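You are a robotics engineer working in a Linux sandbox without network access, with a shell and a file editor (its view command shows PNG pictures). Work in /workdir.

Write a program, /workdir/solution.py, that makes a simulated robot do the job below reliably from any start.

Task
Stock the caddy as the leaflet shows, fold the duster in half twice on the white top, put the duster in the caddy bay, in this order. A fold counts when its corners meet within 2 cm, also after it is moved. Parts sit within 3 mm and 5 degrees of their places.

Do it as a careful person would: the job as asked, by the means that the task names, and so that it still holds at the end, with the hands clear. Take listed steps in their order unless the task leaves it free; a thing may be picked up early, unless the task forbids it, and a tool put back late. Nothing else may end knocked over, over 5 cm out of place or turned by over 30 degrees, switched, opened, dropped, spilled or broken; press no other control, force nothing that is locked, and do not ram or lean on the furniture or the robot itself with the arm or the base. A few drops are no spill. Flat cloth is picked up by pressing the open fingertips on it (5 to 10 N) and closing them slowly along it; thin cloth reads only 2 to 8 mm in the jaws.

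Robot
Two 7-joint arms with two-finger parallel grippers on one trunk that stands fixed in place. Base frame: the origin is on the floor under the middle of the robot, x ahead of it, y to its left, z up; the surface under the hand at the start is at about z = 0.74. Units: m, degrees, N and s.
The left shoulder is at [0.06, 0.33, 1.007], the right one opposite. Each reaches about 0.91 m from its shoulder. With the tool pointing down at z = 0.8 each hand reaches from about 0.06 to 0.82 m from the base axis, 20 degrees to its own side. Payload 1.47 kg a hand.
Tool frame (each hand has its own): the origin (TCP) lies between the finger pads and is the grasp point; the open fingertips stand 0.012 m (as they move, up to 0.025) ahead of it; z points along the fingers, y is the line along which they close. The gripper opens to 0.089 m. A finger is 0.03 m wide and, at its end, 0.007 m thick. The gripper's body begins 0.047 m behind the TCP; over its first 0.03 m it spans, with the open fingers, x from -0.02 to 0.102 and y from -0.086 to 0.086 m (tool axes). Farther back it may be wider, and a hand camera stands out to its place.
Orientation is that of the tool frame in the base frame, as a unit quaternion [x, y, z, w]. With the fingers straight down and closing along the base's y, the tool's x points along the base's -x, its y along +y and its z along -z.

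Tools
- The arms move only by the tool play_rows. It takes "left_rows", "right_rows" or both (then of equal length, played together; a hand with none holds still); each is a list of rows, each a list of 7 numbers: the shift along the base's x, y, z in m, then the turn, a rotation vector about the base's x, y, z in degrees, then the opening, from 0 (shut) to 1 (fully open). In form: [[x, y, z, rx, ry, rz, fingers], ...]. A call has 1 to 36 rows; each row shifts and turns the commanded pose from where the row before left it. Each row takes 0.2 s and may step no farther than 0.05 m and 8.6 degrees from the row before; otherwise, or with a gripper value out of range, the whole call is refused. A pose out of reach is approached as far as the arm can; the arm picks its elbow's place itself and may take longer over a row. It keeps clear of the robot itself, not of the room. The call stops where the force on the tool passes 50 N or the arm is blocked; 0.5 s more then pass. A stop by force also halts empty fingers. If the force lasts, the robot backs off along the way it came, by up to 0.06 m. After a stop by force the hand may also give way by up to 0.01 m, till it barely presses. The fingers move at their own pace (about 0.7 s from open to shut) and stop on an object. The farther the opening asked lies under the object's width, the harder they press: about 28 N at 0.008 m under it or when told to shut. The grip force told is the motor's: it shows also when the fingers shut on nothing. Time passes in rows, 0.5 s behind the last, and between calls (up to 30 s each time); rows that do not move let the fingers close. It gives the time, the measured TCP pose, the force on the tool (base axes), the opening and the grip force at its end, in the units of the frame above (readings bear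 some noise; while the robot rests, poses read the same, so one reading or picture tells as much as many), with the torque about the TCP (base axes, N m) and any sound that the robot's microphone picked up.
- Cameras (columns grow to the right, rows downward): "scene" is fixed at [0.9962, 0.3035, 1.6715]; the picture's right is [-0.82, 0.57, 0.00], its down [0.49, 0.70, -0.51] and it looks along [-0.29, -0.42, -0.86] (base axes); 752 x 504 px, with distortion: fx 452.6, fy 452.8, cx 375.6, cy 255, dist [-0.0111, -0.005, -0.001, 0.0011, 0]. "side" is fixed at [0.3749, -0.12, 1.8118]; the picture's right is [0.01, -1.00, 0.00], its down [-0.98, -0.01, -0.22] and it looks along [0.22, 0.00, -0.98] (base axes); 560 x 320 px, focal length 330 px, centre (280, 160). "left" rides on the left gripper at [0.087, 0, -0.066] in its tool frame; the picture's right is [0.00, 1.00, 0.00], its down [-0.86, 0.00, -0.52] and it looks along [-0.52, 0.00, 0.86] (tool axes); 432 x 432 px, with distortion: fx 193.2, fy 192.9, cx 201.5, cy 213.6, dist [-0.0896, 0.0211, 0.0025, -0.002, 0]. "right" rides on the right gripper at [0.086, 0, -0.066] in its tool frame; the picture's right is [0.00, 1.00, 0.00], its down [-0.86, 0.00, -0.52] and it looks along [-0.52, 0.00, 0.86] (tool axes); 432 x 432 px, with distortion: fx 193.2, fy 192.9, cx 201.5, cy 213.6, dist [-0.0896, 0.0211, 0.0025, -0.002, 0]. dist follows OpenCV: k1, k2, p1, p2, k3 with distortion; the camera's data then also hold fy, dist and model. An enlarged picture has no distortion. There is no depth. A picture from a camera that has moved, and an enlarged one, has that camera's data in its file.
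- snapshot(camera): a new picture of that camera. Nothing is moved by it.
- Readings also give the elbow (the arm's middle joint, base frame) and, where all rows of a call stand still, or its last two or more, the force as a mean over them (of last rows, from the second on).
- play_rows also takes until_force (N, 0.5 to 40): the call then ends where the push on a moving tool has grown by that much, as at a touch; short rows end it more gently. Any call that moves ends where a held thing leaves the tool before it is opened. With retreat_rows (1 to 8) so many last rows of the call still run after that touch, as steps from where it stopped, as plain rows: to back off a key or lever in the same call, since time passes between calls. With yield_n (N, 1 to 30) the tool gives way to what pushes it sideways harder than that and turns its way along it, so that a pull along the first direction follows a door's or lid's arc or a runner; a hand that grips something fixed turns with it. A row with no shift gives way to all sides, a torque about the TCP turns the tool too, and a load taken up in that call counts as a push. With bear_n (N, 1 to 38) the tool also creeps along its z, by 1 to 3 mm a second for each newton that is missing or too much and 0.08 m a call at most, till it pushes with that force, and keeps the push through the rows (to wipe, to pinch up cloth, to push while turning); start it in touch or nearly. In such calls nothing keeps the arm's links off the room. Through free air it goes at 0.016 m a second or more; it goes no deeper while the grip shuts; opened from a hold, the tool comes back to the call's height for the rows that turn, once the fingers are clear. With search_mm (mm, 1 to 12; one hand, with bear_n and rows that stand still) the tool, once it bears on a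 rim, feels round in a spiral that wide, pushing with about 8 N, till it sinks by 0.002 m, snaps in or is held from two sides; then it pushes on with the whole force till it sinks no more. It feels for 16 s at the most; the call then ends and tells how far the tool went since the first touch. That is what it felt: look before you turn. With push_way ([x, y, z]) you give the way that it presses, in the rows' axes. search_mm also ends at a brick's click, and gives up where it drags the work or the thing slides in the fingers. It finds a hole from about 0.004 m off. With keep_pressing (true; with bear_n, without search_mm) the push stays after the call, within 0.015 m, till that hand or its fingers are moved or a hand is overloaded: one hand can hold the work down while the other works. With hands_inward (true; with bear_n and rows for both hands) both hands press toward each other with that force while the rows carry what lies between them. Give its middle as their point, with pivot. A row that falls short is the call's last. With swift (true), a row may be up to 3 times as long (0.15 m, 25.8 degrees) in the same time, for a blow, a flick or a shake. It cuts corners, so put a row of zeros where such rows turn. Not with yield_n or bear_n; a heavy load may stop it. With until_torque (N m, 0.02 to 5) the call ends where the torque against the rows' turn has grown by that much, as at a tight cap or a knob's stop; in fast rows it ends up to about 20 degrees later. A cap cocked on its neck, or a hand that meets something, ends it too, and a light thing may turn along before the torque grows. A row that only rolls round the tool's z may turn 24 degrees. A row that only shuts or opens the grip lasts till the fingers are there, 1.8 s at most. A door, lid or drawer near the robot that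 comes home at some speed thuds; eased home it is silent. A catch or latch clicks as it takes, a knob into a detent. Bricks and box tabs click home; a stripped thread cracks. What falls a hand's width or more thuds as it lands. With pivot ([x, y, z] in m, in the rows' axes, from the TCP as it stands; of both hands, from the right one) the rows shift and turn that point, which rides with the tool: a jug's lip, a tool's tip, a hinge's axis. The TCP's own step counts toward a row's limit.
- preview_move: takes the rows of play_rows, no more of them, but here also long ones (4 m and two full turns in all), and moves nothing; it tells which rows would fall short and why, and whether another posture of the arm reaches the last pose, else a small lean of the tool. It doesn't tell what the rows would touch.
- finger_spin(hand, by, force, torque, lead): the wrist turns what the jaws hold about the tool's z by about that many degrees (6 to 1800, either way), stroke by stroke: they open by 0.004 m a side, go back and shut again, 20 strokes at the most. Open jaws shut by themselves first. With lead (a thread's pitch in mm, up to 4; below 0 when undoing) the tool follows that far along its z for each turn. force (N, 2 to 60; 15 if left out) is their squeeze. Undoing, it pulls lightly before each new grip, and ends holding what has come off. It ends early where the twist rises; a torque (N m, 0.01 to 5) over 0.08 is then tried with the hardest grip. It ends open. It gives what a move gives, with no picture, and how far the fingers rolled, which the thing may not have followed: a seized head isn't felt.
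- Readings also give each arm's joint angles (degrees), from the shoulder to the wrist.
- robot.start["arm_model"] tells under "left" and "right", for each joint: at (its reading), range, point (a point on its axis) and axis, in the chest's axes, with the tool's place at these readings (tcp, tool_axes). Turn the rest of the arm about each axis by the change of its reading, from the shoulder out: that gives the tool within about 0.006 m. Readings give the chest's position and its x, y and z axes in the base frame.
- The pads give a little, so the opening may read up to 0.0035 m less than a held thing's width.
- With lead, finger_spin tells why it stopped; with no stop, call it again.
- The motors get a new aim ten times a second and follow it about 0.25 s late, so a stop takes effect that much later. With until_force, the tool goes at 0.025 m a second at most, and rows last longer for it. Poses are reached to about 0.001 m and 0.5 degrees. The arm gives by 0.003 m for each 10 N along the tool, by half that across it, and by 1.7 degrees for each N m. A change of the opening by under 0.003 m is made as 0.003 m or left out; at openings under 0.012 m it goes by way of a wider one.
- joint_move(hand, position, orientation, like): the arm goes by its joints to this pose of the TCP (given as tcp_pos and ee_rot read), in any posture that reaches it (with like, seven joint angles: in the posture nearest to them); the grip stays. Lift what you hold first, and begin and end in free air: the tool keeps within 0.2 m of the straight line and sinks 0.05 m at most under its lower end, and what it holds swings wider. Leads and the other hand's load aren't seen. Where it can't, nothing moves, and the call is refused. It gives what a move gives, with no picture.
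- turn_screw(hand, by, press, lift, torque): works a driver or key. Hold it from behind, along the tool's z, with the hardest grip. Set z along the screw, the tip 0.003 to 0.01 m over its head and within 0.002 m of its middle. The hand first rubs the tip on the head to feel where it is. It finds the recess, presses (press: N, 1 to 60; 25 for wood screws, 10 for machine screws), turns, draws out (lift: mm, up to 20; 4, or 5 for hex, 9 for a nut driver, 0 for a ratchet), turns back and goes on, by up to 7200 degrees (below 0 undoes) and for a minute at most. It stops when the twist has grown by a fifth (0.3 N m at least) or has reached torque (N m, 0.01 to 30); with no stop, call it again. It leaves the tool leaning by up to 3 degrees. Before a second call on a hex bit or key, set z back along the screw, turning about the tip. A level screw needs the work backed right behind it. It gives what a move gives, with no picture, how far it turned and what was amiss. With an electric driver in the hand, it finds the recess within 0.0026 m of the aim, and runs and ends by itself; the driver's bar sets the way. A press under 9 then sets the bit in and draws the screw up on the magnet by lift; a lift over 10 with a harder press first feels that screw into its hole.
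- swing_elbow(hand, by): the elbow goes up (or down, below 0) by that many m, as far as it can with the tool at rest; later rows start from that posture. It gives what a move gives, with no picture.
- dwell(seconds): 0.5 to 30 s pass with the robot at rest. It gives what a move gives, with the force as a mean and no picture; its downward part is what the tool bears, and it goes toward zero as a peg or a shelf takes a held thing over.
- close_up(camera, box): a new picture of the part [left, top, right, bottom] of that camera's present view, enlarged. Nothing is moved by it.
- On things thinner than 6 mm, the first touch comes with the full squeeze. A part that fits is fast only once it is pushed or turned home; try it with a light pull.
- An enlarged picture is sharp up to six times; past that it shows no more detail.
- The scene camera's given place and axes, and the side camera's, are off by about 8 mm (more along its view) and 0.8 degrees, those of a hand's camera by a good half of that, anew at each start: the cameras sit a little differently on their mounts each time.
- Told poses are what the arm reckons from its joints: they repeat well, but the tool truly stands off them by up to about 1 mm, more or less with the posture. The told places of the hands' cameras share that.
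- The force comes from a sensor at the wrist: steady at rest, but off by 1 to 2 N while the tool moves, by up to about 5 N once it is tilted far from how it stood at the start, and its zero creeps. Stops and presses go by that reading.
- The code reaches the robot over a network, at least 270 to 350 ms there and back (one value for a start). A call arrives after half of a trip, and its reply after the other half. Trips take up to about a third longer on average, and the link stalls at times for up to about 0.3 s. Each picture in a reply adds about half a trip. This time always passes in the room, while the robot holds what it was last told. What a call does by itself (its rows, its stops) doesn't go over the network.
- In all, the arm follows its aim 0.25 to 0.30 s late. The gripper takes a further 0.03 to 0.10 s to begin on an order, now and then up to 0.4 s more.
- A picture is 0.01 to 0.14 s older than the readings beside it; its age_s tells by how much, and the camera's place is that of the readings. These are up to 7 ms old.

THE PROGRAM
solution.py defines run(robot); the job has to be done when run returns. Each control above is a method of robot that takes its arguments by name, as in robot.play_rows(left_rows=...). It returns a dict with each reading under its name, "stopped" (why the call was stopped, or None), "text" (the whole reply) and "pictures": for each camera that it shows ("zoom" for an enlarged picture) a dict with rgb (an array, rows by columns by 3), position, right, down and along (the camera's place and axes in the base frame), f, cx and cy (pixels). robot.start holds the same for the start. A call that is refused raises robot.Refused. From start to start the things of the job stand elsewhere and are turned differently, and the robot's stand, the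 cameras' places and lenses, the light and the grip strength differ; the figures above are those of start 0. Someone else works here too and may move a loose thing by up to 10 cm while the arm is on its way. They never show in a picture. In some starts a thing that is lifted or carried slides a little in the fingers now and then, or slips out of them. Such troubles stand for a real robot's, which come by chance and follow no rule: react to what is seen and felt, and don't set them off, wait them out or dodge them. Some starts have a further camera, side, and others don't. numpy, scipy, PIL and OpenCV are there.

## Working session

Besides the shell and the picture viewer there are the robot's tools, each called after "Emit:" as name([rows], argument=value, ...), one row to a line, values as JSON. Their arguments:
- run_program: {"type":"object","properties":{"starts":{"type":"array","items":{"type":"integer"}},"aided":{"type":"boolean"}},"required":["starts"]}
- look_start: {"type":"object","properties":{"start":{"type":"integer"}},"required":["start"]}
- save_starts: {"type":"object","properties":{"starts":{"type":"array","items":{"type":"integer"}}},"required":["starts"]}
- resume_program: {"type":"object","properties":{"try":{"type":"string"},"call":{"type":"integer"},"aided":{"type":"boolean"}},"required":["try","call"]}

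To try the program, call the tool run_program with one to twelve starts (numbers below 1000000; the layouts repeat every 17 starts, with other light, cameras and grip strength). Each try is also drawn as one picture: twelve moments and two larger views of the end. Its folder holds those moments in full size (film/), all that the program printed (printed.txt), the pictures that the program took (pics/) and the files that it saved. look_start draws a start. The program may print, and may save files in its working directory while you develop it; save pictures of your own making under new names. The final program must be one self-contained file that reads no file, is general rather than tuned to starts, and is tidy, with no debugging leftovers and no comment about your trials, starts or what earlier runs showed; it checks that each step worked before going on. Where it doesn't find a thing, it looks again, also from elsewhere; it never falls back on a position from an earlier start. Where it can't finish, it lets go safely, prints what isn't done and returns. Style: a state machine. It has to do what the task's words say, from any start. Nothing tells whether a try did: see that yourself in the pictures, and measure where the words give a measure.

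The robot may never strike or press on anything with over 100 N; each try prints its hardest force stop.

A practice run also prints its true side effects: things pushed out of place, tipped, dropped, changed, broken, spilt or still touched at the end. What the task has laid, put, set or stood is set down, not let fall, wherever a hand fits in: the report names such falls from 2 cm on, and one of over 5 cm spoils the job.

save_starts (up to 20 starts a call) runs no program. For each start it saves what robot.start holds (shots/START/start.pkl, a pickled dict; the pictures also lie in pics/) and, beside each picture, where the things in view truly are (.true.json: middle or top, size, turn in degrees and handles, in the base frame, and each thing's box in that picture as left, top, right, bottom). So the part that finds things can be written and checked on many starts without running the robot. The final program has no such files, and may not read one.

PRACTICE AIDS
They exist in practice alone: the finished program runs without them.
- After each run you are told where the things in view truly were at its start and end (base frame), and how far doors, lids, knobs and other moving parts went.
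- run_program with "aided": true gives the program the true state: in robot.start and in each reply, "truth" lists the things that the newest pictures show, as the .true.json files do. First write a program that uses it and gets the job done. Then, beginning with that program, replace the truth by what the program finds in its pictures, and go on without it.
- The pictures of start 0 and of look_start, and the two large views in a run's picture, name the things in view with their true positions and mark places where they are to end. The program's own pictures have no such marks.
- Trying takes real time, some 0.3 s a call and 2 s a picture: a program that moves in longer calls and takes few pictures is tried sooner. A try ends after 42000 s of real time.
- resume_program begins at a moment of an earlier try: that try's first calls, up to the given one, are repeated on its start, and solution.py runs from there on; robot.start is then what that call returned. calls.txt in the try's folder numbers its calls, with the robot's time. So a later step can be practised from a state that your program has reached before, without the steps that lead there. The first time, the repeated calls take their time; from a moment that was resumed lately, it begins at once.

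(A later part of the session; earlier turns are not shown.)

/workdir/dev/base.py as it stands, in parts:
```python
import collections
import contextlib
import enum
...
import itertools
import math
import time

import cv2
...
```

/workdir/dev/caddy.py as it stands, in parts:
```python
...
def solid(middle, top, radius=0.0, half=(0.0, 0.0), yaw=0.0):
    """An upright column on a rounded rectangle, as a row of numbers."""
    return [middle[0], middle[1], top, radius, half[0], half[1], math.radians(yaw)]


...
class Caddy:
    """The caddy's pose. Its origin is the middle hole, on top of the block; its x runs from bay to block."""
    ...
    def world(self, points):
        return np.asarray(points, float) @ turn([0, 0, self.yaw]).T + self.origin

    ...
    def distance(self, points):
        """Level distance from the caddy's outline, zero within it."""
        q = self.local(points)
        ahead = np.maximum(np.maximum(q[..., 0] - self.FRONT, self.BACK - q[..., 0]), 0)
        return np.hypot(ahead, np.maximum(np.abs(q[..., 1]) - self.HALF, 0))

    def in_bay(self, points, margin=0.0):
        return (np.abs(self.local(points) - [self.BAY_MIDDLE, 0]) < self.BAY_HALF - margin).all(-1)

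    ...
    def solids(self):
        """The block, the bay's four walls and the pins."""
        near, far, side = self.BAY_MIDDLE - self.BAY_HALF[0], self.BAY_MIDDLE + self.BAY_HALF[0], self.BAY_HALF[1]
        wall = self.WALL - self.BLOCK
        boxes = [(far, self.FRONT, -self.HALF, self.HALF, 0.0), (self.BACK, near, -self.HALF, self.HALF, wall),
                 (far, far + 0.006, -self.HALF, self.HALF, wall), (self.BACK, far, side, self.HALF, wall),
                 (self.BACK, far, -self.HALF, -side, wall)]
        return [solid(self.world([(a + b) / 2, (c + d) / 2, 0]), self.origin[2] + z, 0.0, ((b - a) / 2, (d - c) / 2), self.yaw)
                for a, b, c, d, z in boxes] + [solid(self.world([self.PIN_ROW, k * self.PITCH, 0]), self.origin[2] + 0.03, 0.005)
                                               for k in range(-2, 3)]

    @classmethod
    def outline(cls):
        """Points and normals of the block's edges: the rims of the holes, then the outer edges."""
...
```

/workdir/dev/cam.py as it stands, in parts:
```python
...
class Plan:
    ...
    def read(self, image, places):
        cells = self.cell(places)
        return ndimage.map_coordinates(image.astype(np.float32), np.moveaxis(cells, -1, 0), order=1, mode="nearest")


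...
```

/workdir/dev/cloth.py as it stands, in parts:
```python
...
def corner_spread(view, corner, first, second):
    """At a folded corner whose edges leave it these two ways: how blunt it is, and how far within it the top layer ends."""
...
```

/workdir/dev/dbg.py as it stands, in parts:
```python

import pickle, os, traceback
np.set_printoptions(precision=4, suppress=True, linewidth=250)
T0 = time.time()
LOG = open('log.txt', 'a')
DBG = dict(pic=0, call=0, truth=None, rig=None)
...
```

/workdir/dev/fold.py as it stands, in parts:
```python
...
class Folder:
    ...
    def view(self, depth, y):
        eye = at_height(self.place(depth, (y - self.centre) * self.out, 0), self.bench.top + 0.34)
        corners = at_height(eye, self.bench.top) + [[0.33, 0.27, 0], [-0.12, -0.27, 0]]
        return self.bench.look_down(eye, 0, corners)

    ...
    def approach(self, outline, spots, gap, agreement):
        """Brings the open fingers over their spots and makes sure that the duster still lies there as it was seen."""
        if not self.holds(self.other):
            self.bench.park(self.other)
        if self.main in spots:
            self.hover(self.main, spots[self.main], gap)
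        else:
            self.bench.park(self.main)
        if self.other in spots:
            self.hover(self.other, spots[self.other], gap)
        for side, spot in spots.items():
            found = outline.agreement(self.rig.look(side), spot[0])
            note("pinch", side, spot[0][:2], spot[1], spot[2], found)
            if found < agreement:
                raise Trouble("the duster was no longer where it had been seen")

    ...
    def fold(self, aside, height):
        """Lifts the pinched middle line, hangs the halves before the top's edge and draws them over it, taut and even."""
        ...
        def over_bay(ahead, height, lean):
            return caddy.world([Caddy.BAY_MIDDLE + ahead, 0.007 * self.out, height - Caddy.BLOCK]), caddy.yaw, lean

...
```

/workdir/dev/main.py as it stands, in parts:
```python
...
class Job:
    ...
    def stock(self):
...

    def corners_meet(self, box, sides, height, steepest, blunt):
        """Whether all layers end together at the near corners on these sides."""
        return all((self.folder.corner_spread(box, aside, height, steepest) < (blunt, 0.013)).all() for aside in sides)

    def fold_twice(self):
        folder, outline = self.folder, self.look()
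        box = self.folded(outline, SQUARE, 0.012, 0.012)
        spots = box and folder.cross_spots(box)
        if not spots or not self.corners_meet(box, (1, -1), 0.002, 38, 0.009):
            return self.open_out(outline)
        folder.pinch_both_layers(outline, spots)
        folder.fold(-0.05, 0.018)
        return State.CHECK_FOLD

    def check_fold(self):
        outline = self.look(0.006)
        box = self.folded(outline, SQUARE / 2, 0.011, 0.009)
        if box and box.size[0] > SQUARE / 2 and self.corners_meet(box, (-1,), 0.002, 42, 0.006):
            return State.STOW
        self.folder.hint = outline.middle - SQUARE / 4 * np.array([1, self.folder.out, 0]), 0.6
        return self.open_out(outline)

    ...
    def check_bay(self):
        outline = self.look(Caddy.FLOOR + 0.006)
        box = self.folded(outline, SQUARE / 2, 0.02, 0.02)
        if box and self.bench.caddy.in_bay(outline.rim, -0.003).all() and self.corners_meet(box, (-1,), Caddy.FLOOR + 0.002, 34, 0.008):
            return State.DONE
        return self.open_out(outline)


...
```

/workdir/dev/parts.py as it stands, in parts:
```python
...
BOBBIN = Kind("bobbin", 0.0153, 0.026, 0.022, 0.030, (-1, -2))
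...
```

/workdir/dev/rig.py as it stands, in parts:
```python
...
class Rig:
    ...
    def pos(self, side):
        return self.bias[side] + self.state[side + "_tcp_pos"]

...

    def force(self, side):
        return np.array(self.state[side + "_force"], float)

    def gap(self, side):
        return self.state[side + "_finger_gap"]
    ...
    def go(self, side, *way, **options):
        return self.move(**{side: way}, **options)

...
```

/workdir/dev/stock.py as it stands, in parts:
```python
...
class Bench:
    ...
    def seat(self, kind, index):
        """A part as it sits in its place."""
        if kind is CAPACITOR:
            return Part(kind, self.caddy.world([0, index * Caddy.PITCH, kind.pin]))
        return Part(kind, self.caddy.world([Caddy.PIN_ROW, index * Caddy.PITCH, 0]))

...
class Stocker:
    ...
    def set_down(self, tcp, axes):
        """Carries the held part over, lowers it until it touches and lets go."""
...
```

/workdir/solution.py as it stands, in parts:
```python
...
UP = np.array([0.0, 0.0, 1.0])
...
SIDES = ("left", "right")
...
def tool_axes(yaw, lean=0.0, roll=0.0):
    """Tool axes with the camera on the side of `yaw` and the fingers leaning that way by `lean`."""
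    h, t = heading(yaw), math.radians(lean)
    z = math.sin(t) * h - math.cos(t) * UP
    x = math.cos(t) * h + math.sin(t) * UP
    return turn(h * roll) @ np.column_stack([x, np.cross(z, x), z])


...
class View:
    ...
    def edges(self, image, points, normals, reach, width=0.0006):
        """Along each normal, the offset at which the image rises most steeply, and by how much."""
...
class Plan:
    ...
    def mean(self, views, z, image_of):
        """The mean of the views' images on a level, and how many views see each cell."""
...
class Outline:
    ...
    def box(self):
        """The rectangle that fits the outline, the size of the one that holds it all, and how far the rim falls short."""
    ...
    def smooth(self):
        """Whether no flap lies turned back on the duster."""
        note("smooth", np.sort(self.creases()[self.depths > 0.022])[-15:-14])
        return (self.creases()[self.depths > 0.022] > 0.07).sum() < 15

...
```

```bash
cd /workdir/dev; sed -n 261,510p stock.py
```

```text
            raise Trouble("there is no room to set a part down")
        return best[1:]

    def open_places(self):
        middle = 0.1 if self.hand == "left" else -0.1
        places = Plan([self.front[0], middle - 0.2], [0.85, middle + 0.2], 0.02).at(self.top).reshape(-1, 3)
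        reach = np.linalg.norm((places - self.rig.shoulder[self.hand])[:, :2], axis=1)
        return places[(self.inland(places) > 0.06) & (self.caddy.distance(places) > 0.03) & (reach > 0.53) & (reach < 0.68)]


# ---------------------------------------------------------------- handling the parts

class Stocker:
    """Takes the loose parts, stands fallen ones up and sets them in their places."""

    CARRY = 0.072

    def __init__(self, bench):
        self.bench, self.rig = bench, bench.rig
        self.held, self.grip, self.taken_at, self.misjudged = None, None, None, np.zeros(3)

    @property
    def hand(self):
        return self.bench.hand

    def carried(self):
        return self.held.moved(self.rig.pos(self.hand), self.rig.axes(self.hand))

    def holds(self):
        return self.held is not None and -0.005 < self.rig.gap(self.hand) - self.grip.width < 0.003

    def take(self, part, grip):
        """Closes the fingers on a part, after a last look from just above it."""
        rig, bench, side = self.rig, self.bench, self.hand
        axes = tool_axes(grip.yaw, grip.lean)
        lowest = (grip.tcp + hand_points(grip.gap) @ axes.T)[:, 2].min()
        over = grip.tcp + (max(bench.top, part.level) + self.CARRY - 0.008 - lowest) * UP
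        bench.travel(at_height(over, max(rig.pos(side)[2], over[2])), axes, grip.gap)
        rig.go(side, (over, axes))
        view = rig.look(side, part.hull(0.011))
        seen = verified(part, view)
        note("last look", (seen.middle - part.middle) * 1000, seen.score)
        if seen.score < 0.4 or np.linalg.norm(seen.middle - part.middle) > 0.0025:
            raise Trouble("a part was no longer where it had been seen")
        if rig.go(side, (grip.tcp, axes), until_force=4):
            if rig.pos(side)[2] > grip.tcp[2] + 0.003:
                raise Trouble("the fingers met something on their way down")
            rig.go(side, (rig.pos(side) + 0.001 * UP,))
        rig.grip(side, grip.width - 0.01, 3)
        bench.parts = [p for p in bench.parts if p is not part]
        R = rig.axes(side)
        self.held, self.grip, self.taken_at = part.moved(-rig.pos(side) @ R, R.T), grip, part.middle
        self.held = self.held.moved([0, -self.held.middle[1], 0], np.eye(3))
        if not self.holds():
            raise Trouble("the fingers did not close on the part")

    def carry(self, tcp, axes):
        """Carries the held part to a pose or over it, no higher than the things on the way ask for."""
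        rig, bench, side = self.rig, self.bench, self.hand
        start, R = rig.pos(side), rig.axes(side)
        twist, shape = turn_between(R, axes), np.vstack([hand_points(self.grip.width), self.held.hull()])
        shares = np.linspace(0, 1, 1 + math.ceil(max(math.dist(start[:2], tcp[:2]) / 0.023, np.linalg.norm(twist) / 7, 1)))
        way = [(at_height(start + t * (tcp - start), 0.0), turn(t * twist) @ R) for t in shares]
        heights = []
        for place, turned in way:
            beside, above = offsets_from(np.vstack([bench.solids(place), bench.slab()]), place + shape @ turned.T)
            heights.append(0.019 - above[beside < 0.012].min(initial=start[2]))
        heights = np.maximum.accumulate(np.maximum(heights, start[2]))
        heights = np.r_[heights, [max(heights[-1], tcp[2])] * 2][2:]
        stopped = rig.go(side, *[(at_height(place, z), turned) for (place, turned), z in zip(way, heights)], speed=0.12)
        if not self.holds():
            raise Trouble("a part slipped out of the fingers")
        if stopped and stopped != SHORT:
            raise Trouble("the hand was stopped on its way")

    def let_go(self):
        self.rig.grip(self.hand, self.grip.width + 0.008)
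        self.held = None
        self.bench.rise(self.hand, 0.125)

    def set_down(self, tcp, axes):
        """Carries the held part over, lowers it until it touches and lets go."""
        rig, side = self.rig, self.hand
        self.carry(tcp, axes)
        if rig.go(side, (tcp + 0.01 * UP, axes), speed=0.1):
            raise Trouble("the free place was not reached")
        if not self.holds() or not rig.go(side, (tcp - 0.008 * UP, axes), until_force=3):
            raise Trouble("a part did not touch down")
        self.let_go()

    def put_aside(self):
        """Sets the held part down in a free place, the same way up as it was taken."""
        rig, side = self.rig, self.hand
        poses = [(place, tool_axes(rig.azimuth(side, place), self.grip.lean), 0.0) for place in self.bench.open_places()]
        self.set_down(*self.bench.free_spot(self.held, self.grip.width + 0.008, poses, 0.05))

    def choose(self, kind):
        """Of the parts of a kind, the one that is easiest to take, seen from close by. None if there is none."""
        bench = self.bench
        while any(p.kind is kind for p in bench.parts):
            plans = [(p, *bench.best_grip(p, [] if p.lying else bench.upright_grips(p))) for p in bench.parts if p.kind is kind]
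            part, grip, _ = max(plans, key=lambda plan: max(plan[2], -1.0) + 0.03 * min(plan[0].score, 0.8))
            part = bench.close_look(part, grip.yaw if grip else self.rig.azimuth(self.hand, part.middle))
            if part:
                return part
        return None

    def pick(self, part):
        """Takes a standing part. If the fingers have no room for that, only slides it free, and says no."""
        grip, _ = self.bench.best_grip(part, self.bench.upright_grips(part))
        note("pick", part.kind.name, grip and grip[1:])
        if grip:
            self.take(part, grip)
        else:
            self.slide_free(part)
        return bool(grip)

    def slide_free(self, part):
        """Presses the shut fingertips on a part and slides it to where it has more room."""
        rig, bench, side = self.rig, self.bench, self.hand
        way = bench.way_out(part, 0.04)
        grip, _ = bench.best_grip(part, bench.pressing_grips(part, way))
        note("slide", part.middle, way, grip)
        if not grip:
            raise Trouble(f"a {part.kind.name} is where it cannot be taken")
        bench.travel(at_height(grip.tcp, bench.top + 0.11), tool_axes(grip.yaw, grip.lean), 0.0)
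        rig.go(side, (grip.tcp - 0.005 * UP,), until_force=3)
        if abs(rig.pos(side)[2] - grip.tcp[2]) < 0.004:
            rig.go(side, (rig.pos(side) + 0.04 * way,), speed=0.025, bear_n=4, push_way=DOWN)
        bench.rise(side, 0.125)

    def upper_end(self, part):
        """Turns what is known of a lying part so that its axis points to the end that belongs up."""
        rig, bench, side = self.rig, self.bench, self.hand
        yaw = rig.azimuth(side, part.middle)
        if part.kind is not CAPACITOR:
            return part if part.axis @ heading(yaw) > 0 else part.reversed()
        lean = 0.0
        for aside in (0.0, 0.1, -0.1):
            eye = at_height(part.middle, bench.top + 0.215) + aside * np.cross(part.axis, UP)
            lean += label_lean(part, bench.look_down(eye, yaw, part.hull(0.005)))
            note("label", lean)
            if abs(lean) > 6:
                break
        if abs(lean) < 1.5 and self.taken_at is not None:
            lean = (part.middle - self.taken_at) @ part.axis
        return part if lean >= 0 else part.reversed()

    def right(self, part):
        """Stands a fallen part up near the top's edge, or first lays it where that can be done."""
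        rig, bench, side = self.rig, self.bench, self.hand
        kind, bench.parts = part.kind, [p for p in bench.parts if p is not part]
        part = bench.close_look(self.upper_end(part), rig.azimuth(side, part.middle))
        if part is None or not part.lying:
            raise Trouble(f"the fallen {kind.name} was not found again")
        grip, _ = bench.best_grip(part, bench.righting_grips(part))
        note("right", part.middle, part.axis, grip)
        if grip:
            self.take(part, grip)
            places = [np.array([bench.front[0] + bench.front[1] * y + 0.032, y, 0]) for y in np.arange(-0.3, 0.3, 0.01)]
            ahead = -math.degrees(math.atan(bench.front[1]))
            poses = [(place, tool_axes(ahead, 90), -0.05 * abs(place[1])) for place in places if bench.caddy.distance(place) > 0.05]
            tcp, axes = bench.free_spot(self.held, grip.width + 0.008, poses, 0.04)
            self.carry(tcp + 0.02 * heading(ahead), tool_axes(ahead, 0))
            self.set_down(tcp, axes)
            rig.go(side, (at_height(tcp, bench.top + 0.19), tool_axes(ahead, LEAN)))
            return
        grip, _ = bench.best_grip(part, bench.lying_grips(part))
        note("shift", grip)
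        if not grip:
            return self.slide_free(part)
        self.take(part, grip)
        twist = bearing_of(part.axis) - grip.yaw
        turns = sorted(range(-90, 91, 30), key=lambda t: abs(wrap(t + twist)))[:2]
        poses = [(place, tool_axes(rig.azimuth(side, place) + t, grip.lean), -0.0002 * abs(wrap(t + twist)))
                 for place in bench.open_places() for t in turns]
        tcp, axes = bench.free_spot(self.held, grip.width + 0.008, poses, 0.05)
        self.taken_at = tcp + axes @ self.held.foot
        self.set_down(tcp, axes)

    def sight_held(self):
        """Looks how the held part sits in the fingers."""
        rig, side, part = self.rig, self.hand, self.carried()
        view = rig.look(side, part.hull(0.012))
        R, part = rig.axes(side), self.carried()
        for reaches in ((0.004, 0.002, 0.001), (0.008, 0.005, 0.003, 0.002, 0.001)):
            foot, axis, share = fit_part(part.kind, view, part.foot, R[:, 1], reaches)
            note("held", (foot - part.foot) * 1000, axis, share)
            if share > 0.6:
                self.held = Part(part.kind, foot, axis).moved(-rig.pos(side) @ R, R.T)
                return
        raise Trouble("the held part was not made out")

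    def press_home(self, home, axes, radius):
        """Lowers the held part; where it stays on a rim, tries the places round about. Tells whether it is home."""
        rig, side, clear = self.rig, self.hand, home[2] + abs(self.held.kind.pin) + 0.002
        for hop, place in enumerate([home, *(home + radius * spokes(6)[[2, 5, 1, 4, 3, 0]])]):
            way = [(at_height(p, clear),) for p in (rig.pos(side), place) if hop]
            rig.go(side, *way, (place - 0.006 * UP, axes), until_force=4)
            note("left", hop, (rig.pos(side) - home) * 1000, rig.force(side))
            if rig.pos(side)[2] - home[2] > 0.0005:
                rig.go(side, (None,), least=8, bear_n=9, push_way=DOWN)
                note("firm", hop, (rig.pos(side) - home) * 1000, rig.force(side))
            if rig.pos(side)[2] - home[2] < 0.0015:
                self.misjudged = np.clip(self.misjudged + 0.6 * (place - home), -0.001, 0.001)
                return self.holds()
        return False

    def place(self, index):
        """Sets the held part in its place."""
        rig, bench, side, kind = self.rig, self.bench, self.hand, self.held.kind
        for radius in (0.001, 0.0018, 0.0014):
            axes = tool_axes(bench.caddy.yaw, self.grip.lean)
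            stand_off = at_height(bench.seat(kind, index).foot, bench.top + self.CARRY) - 0.028 * heading(bench.caddy.yaw)
            self.carry(stand_off - axes @ self.held.foot, axes)
            if rig.flipped(side) or np.linalg.norm(self.carried().foot - stand_off) > 0.005:
                bench.travel(stand_off - axes @ self.held.foot, axes)
            if not bench.track_caddy(rig.look(side, bench.block_corners()), [self.carried()]):
                raise Trouble("the caddy was no longer where it had been seen")
            self.sight_held()
            seat = bench.seat(kind, index).foot
            tilt = np.degrees(np.cross(axes @ self.held.axis, UP))
            axes = tool_axes(bench.caddy.yaw, self.grip.lean)
            if np.linalg.norm(tilt) > 2.5:
                axes = turn(tilt) @ axes
            home = seat - axes @ self.held.foot + self.misjudged
            rig.go(side, (home + (bench.top + self.CARRY - seat[2]) * UP, axes), (home + (abs(kind.pin) + 0.006) * UP,), speed=0.12)
            if self.press_home(home, axes, radius):
                self.let_go()
                bench.seated.add((kind, index))
                return
            rig.go(side, (rig.pos(side) + (bench.top + self.CARRY - self.carried().foot[2]) * UP,), speed=0.06)
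        raise Trouble(f"a {kind.name} would not go into its place")

    def check(self):
        """Looks over the block and strikes out the places whose part is not seen in them."""
        bench = self.bench
        views = [bench.look_down(bench.caddy.world([-0.04, y, 0.21]), bench.caddy.yaw, bench.block_corners())
                 for y in (0.05, -0.05)]
        if not bench.track_caddy(views[-1]):
            raise Trouble("the caddy was no longer where it had been seen")
        for kind, index in list(bench.seated):
            seat, view = bench.seat(kind, index), views[index < 0]
            sunk = max(-kind.pin, 0.0)
            foot, _, share = fit_part(kind._replace(height=kind.height - sunk) if sunk else kind, view, seat.foot + sunk * UP)
            note("check", kind.name, index, (foot - seat.foot) * 1000, share)
            if share < 0.3 or math.dist(foot[:2], seat.foot[:2]) > 0.004:
                bench.seated.discard((kind, index))
```

```bash
cd /workdir/dev; python3 - <<'E'
import re
def sub(f,a,b):
    s=open(f).read(); assert a in s,(f,a); open(f,'w').write(s.replace(a,b))
sub('base.py','import math\nimport time\n','import math\n')
sub('base.py','import collections\n','''"""Stocks the caddy, folds the duster in half twice on the white top and lays it in the caddy's bay.

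The state machine is the class Job at the end. Everything is found by the two hand cameras."""

import collections
''')
sub('dbg.py','import pickle, os, traceback','import pickle, os, traceback, time')
sub('main.py','''    def corners_meet(self, box, sides, height, steepest, blunt):
        """Whether all layers end together at the near corners on these sides."""
        return all((self.folder.corner_spread(box, aside, height, steepest) < (blunt, 0.013)).all() for aside in sides)
''','''    def corners_meet(self, box, sides, height, steepest, limits):
        """Whether all layers end together at the near corners on these sides. The safety margin shrinks as attempts run out."""
        limits = np.add(limits, 0.004 * self.openings / self.OPENINGS)
        return all((self.folder.corner_spread(box, aside, height, steepest) < limits).all() for aside in sides)
''')
sub('main.py','(1, -1), 0.002, 38, 0.009)','(1, -1), 0.002, 38, (0.009, 0.013))')
sub('main.py','(-1,), 0.002, 42, 0.006)','(-1,), 0.002, 42, (0.006, 0.013))')
sub('res.py','(-1,), 0.002, 42, 0.006)','(-1,), 0.002, 42, (0.006, 0.013))')
sub('main.py','''        if box and self.bench.caddy.in_bay(outline.rim, -0.003).all() and self.corners_meet(box, (-1,), Caddy.FLOOR + 0.002, 34, 0.008):
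''','''        inside = box and self.bench.caddy.in_bay(outline.rim, -0.003).all()
        if inside and self.corners_meet(box, (-1,), Caddy.FLOOR + 0.002, 34, (0.008, 0.0135)):
''')
sub('fold.py','the duster was no longer where it had been seen','the duster does not lie as it was seen')
E
cat > clean <<'E'
#!/bin/bash
cd /workdir/dev; cat base.py cam.py caddy.py parts.py rig.py stock.py cloth.py fold.py main.py | grep -v -E '^\s*note\(' > ../solution.py; python3 -m py_compile ../solution.py && wc -l ../solution.py && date
E
chmod +x clean; ./clean; cd ..; awk '{print length}' solution.py | sort -n | tail -5; awk 'length>130' solution.py | wc -l; awk 'length>120' solution.py | wc -l; python3 -m pyflakes solution.py; python3 - <<'E'
import ast,re,collections
s=open('/workdir/solution.py').read(); t=ast.parse(s)
words=collections.Counter(re.findall(r'[A-Za-z_]\w*',s))
for n in ast.walk(t):
    if isinstance(n,(ast.FunctionDef,ast.ClassDef)) and words[n.name]<2: print('unused def',n.name)
    if isinstance(n,ast.FunctionDef):
        st={x.id for x in ast.walk(n) if isinstance(x,ast.Name) and isinstance(x.ctx,ast.Store)}|{a.arg for a in n.args.args}
        ld={x.id for x in ast.walk(n) if isinstance(x,ast.Name) and isinstance(x.ctx,ast.Load)}
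        if st-ld-{'_','self'}: print(n.name,st-ld-{'_','self'})
for n in ast.walk(t):
    if isinstance(n,ast.Name) and isinstance(n.ctx,ast.Store) and words[n.id]<2: print('unused',n.id)
    if isinstance(n,ast.Attribute) and isinstance(n.ctx,ast.Store) and not any(isinstance(m,ast.Attribute) and m.attr==n.attr and isinstance(m.ctx,ast.Load) for m in ast.walk(t)): print('unused attr',n.attr)
print(re.findall(r'note|truth|open\(|print\(',s))
E
```

```text
2078 ../solution.py
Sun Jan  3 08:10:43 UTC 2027
133
133
134
136
138
9
63
unused def force
unused def stock
unused def check_stock
unused def fold_once
unused def fold_twice
unused def check_fold
unused def stow
unused def check_bay
['print(', 'print(', 'print(', 'print(']Traceback (most recent call last):
  File "<stdin>", line 22, in <module>
  File "<stdin>", line 3, in sub
AssertionError: ('res.py', '(-1,), 0.002, 42, 0.006)')
python3.13: No module named pyflakes
```

```bash
cd /workdir/dev; cat > ed.py <<'E'
def sub(f,a,b):
    s=open(f).read(); assert a in s,(f,a); open(f,'w').write(s.replace(a,b))
E
python3 - <<'E'
from ed import sub
sub('r1.py','(-1,), 0.002, 42, 0.006)','(-1,), 0.002, 42, (0.006, 0.013))')
sub('main.py','''        if box and self.bench.caddy.in_bay(outline.rim, -0.003).all() and self.corners_meet(box, (-1,), Caddy.FLOOR + 0.002, 34, 0.008):
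''','''        inside = box and self.bench.caddy.in_bay(outline.rim, -0.003).all()
        if inside and self.corners_meet(box, (-1,), Caddy.FLOOR + 0.002, 34, (0.008, 0.0135)):
''')
sub('fold.py','the duster was no longer where it had been seen','the duster does not lie as it was seen')
sub('rig.py','''    def force(self, side):
        return np.array(self.state[side + "_force"], float)

''','')
sub('dbg.py','T0 = time.time()','T0 = time.time()\nRig.force = lambda self, side: np.array(self.state[side + "_force"], float)')
E
./clean; awk 'length>128 {print FILENAME":"FNR": "$0}' base.py cam.py caddy.py parts.py rig.py stock.py cloth.py fold.py main.py | grep -v "note("
```

```text
2076 ../solution.py
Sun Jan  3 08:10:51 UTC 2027
caddy.py:74:                 for a, b, c, d, z in boxes] + [solid(self.world([self.PIN_ROW, k * self.PITCH, 0]), self.origin[2] + 0.03, 0.005)
parts.py:118:         tint = cv2.blur(plan.mean(views, z, lambda view: view.red if kind is BOBBIN else view.warm)[0], (int(0.016 / step),) * 2)
rig.py:161:             lens = dict(self.lens[side], position=self.pos(side) + R @ self.camera_at[side], right=right, down=down, along=along)
stock.py:422:             poses = [(place, tool_axes(ahead, 90), -0.05 * abs(place[1])) for place in places if bench.caddy.distance(place) > 0.05]
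stock.py:487:             rig.go(side, (home + (bench.top + self.CARRY - seat[2]) * UP, axes), (home + (abs(kind.pin) + 0.006) * UP,), speed=0.12)
fold.py:30:         """From the next move on, the fingers point straight down but for the pair's lean, with the cameras not facing inward."""
fold.py:44:             steps += zip(*(np.linspace(a, b, count + 1)[1:] for a, b in ((self.middle, middle), (self.yaw, yaw), (self.lean, lean))))
fold.py:119:         poses = [eye_pose(corner + 0.2 * turn(angle * heading(yaw + 90)) @ UP, yaw, 26 - angle) for angle in range(steepest, -30, -4)]
fold.py:186:                 places = {side: outline.foothold(place, heading(yaw + 90), gap + wider, 0.006) for side, (place, yaw, _) in spots.items()}
fold.py:261:         ways = [[(tip, *way) for tip in tips for way in self.tip_spots(outline, side, tip)[:5] if way[0] > 0.62] for side in SIDES]
fold.py:363:         """Pinches the fold and tows it a little, which raises a ridge in both layers, and takes that ridge at the open edges."""
fold.py:441:         self.set_down(pair, [over_bay(0.06, 0.145, 65), over_bay(-0.018, 0.055, 48), over_bay(-0.045, 0.027, 28)], 0.06, 0.022, 0.06)
main.py:168:         return box if beyond.min() > -0.009 - lack / 3 and beyond.max() < excess and box.lack < lack and outline.smooth() else None
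```

```bash
cd /workdir/dev; python3 - <<'E'
from ed import sub
sub('caddy.py','''        return [solid(self.world([(a + b) / 2, (c + d) / 2, 0]), self.origin[2] + z, 0.0, ((b - a) / 2, (d - c) / 2), self.yaw)
                for a, b, c, d, z in boxes] + [solid(self.world([self.PIN_ROW, k * self.PITCH, 0]), self.origin[2] + 0.03, 0.005)
                                               for k in range(-2, 3)]
''','''        pins = [solid(self.world([self.PIN_ROW, k * self.PITCH, 0]), self.origin[2] + 0.03, 0.005) for k in range(-2, 3)]
        return [solid(self.world([(a + b) / 2, (c + d) / 2, 0]), self.origin[2] + z, 0.0, ((b - a) / 2, (d - c) / 2), self.yaw)
                for a, b, c, d, z in boxes] + pins
''')
sub('parts.py','''        tint = cv2.blur(plan.mean(views, z, lambda view: view.red if kind is BOBBIN else view.warm)[0], (int(0.016 / step),) * 2)
''','''        tint, _ = plan.mean(views, z, lambda view: view.red if kind is BOBBIN else view.warm)
        tint = cv2.blur(tint, (int(0.016 / step),) * 2)
''')
sub('rig.py','''            lens = dict(self.lens[side], position=self.pos(side) + R @ self.camera_at[side], right=right, down=down, along=along)
''','''            eye = self.pos(side) + R @ self.camera_at[side]
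            lens = dict(self.lens[side], position=eye, right=right, down=down, along=along)
''')
sub('stock.py','''            poses = [(place, tool_axes(ahead, 90), -0.05 * abs(place[1])) for place in places if bench.caddy.distance(place) > 0.05]
''','''            poses = [(place, tool_axes(ahead, 90), -0.05 * abs(place[1]))
                     for place in places if bench.caddy.distance(place) > 0.05]
''')
sub('stock.py','''            rig.go(side, (home + (bench.top + self.CARRY - seat[2]) * UP, axes), (home + (abs(kind.pin) + 0.006) * UP,), speed=0.12)
''','''            way = (home + (bench.top + self.CARRY - seat[2]) * UP, axes), (home + (abs(kind.pin) + 0.006) * UP,)
            rig.go(side, *way, speed=0.12)
''')
sub('fold.py','"""From the next move on, the fingers point straight down but for the pair\'s lean, with the cameras not facing inward."""','"""From the next move on, the fingers lean only as the pair does, and the cameras do not face inward."""')
sub('fold.py','''            steps += zip(*(np.linspace(a, b, count + 1)[1:] for a, b in ((self.middle, middle), (self.yaw, yaw), (self.lean, lean))))
''','''            changes = (self.middle, middle), (self.yaw, yaw), (self.lean, lean)
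            steps += zip(*(np.linspace(old, new, count + 1)[1:] for old, new in changes))
''')
sub('fold.py','''yaw, 26 - angle) for angle in range(steepest, -30, -4)]''','''yaw, 26 - angle)
                 for angle in range(steepest, -30, -4)]''')
sub('fold.py','''gap + wider, 0.006) for side, (place, yaw, _) in spots.items()}''','''gap + wider, 0.006)
                          for side, (place, yaw, _) in spots.items()}''')
sub('fold.py','''if way[0] > 0.62] for side in SIDES]''','''if way[0] > 0.62]
                for side in SIDES]''')
sub('fold.py','"""Pinches the fold and tows it a little, which raises a ridge in both layers, and takes that ridge at the open edges."""','"""Tows the pinched fold a little, which raises a ridge in both layers, and takes that ridge at the open edges."""')
sub('fold.py','''        self.set_down(pair, [over_bay(0.06, 0.145, 65), over_bay(-0.018, 0.055, 48), over_bay(-0.045, 0.027, 28)], 0.06, 0.022, 0.06)
''','''        way = over_bay(0.06, 0.145, 65), over_bay(-0.018, 0.055, 48), over_bay(-0.045, 0.027, 28)
        self.set_down(pair, way, 0.06, 0.022, 0.06)
''')
sub('main.py','''        return box if beyond.min() > -0.009 - lack / 3 and beyond.max() < excess and box.lack < lack and outline.smooth() else None
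''','''        fits = beyond.min() > -0.009 - lack / 3 and beyond.max() < excess and box.lack < lack
        return box if fits and outline.smooth() else None
''')
E
./clean; cp -r /workdir/dev /workdir/dev_bak80; df -h /workdir | tail -1; du -sh /workdir/runs; python3 -c "
import importlib.util,sys
sp=importlib.util.spec_from_file_location('s','/workdir/solution.py'); m=importlib.util.module_from_spec(sp); sp.loader.exec_module(m); print(m.run)
import builtins,dis,types
def walk(c):
    for i in dis.get_instructions(c):
        if i.opname=='LOAD_GLOBAL' and not hasattr(m,i.argval) and not hasattr(builtins,i.argval): print('undefined',i.argval,c.co_name)
    for k in c.co_consts:
        if isinstance(k,types.CodeType): walk(k)
walk(compile(open('/workdir/solution.py').read(),'s','exec'))"
```

```text
2086 ../solution.py
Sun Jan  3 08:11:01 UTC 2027
/dev/vda        252G  5.9G   76G   8% /
4.4G	/workdir/runs
<function run at 0x7f19be274220>
```

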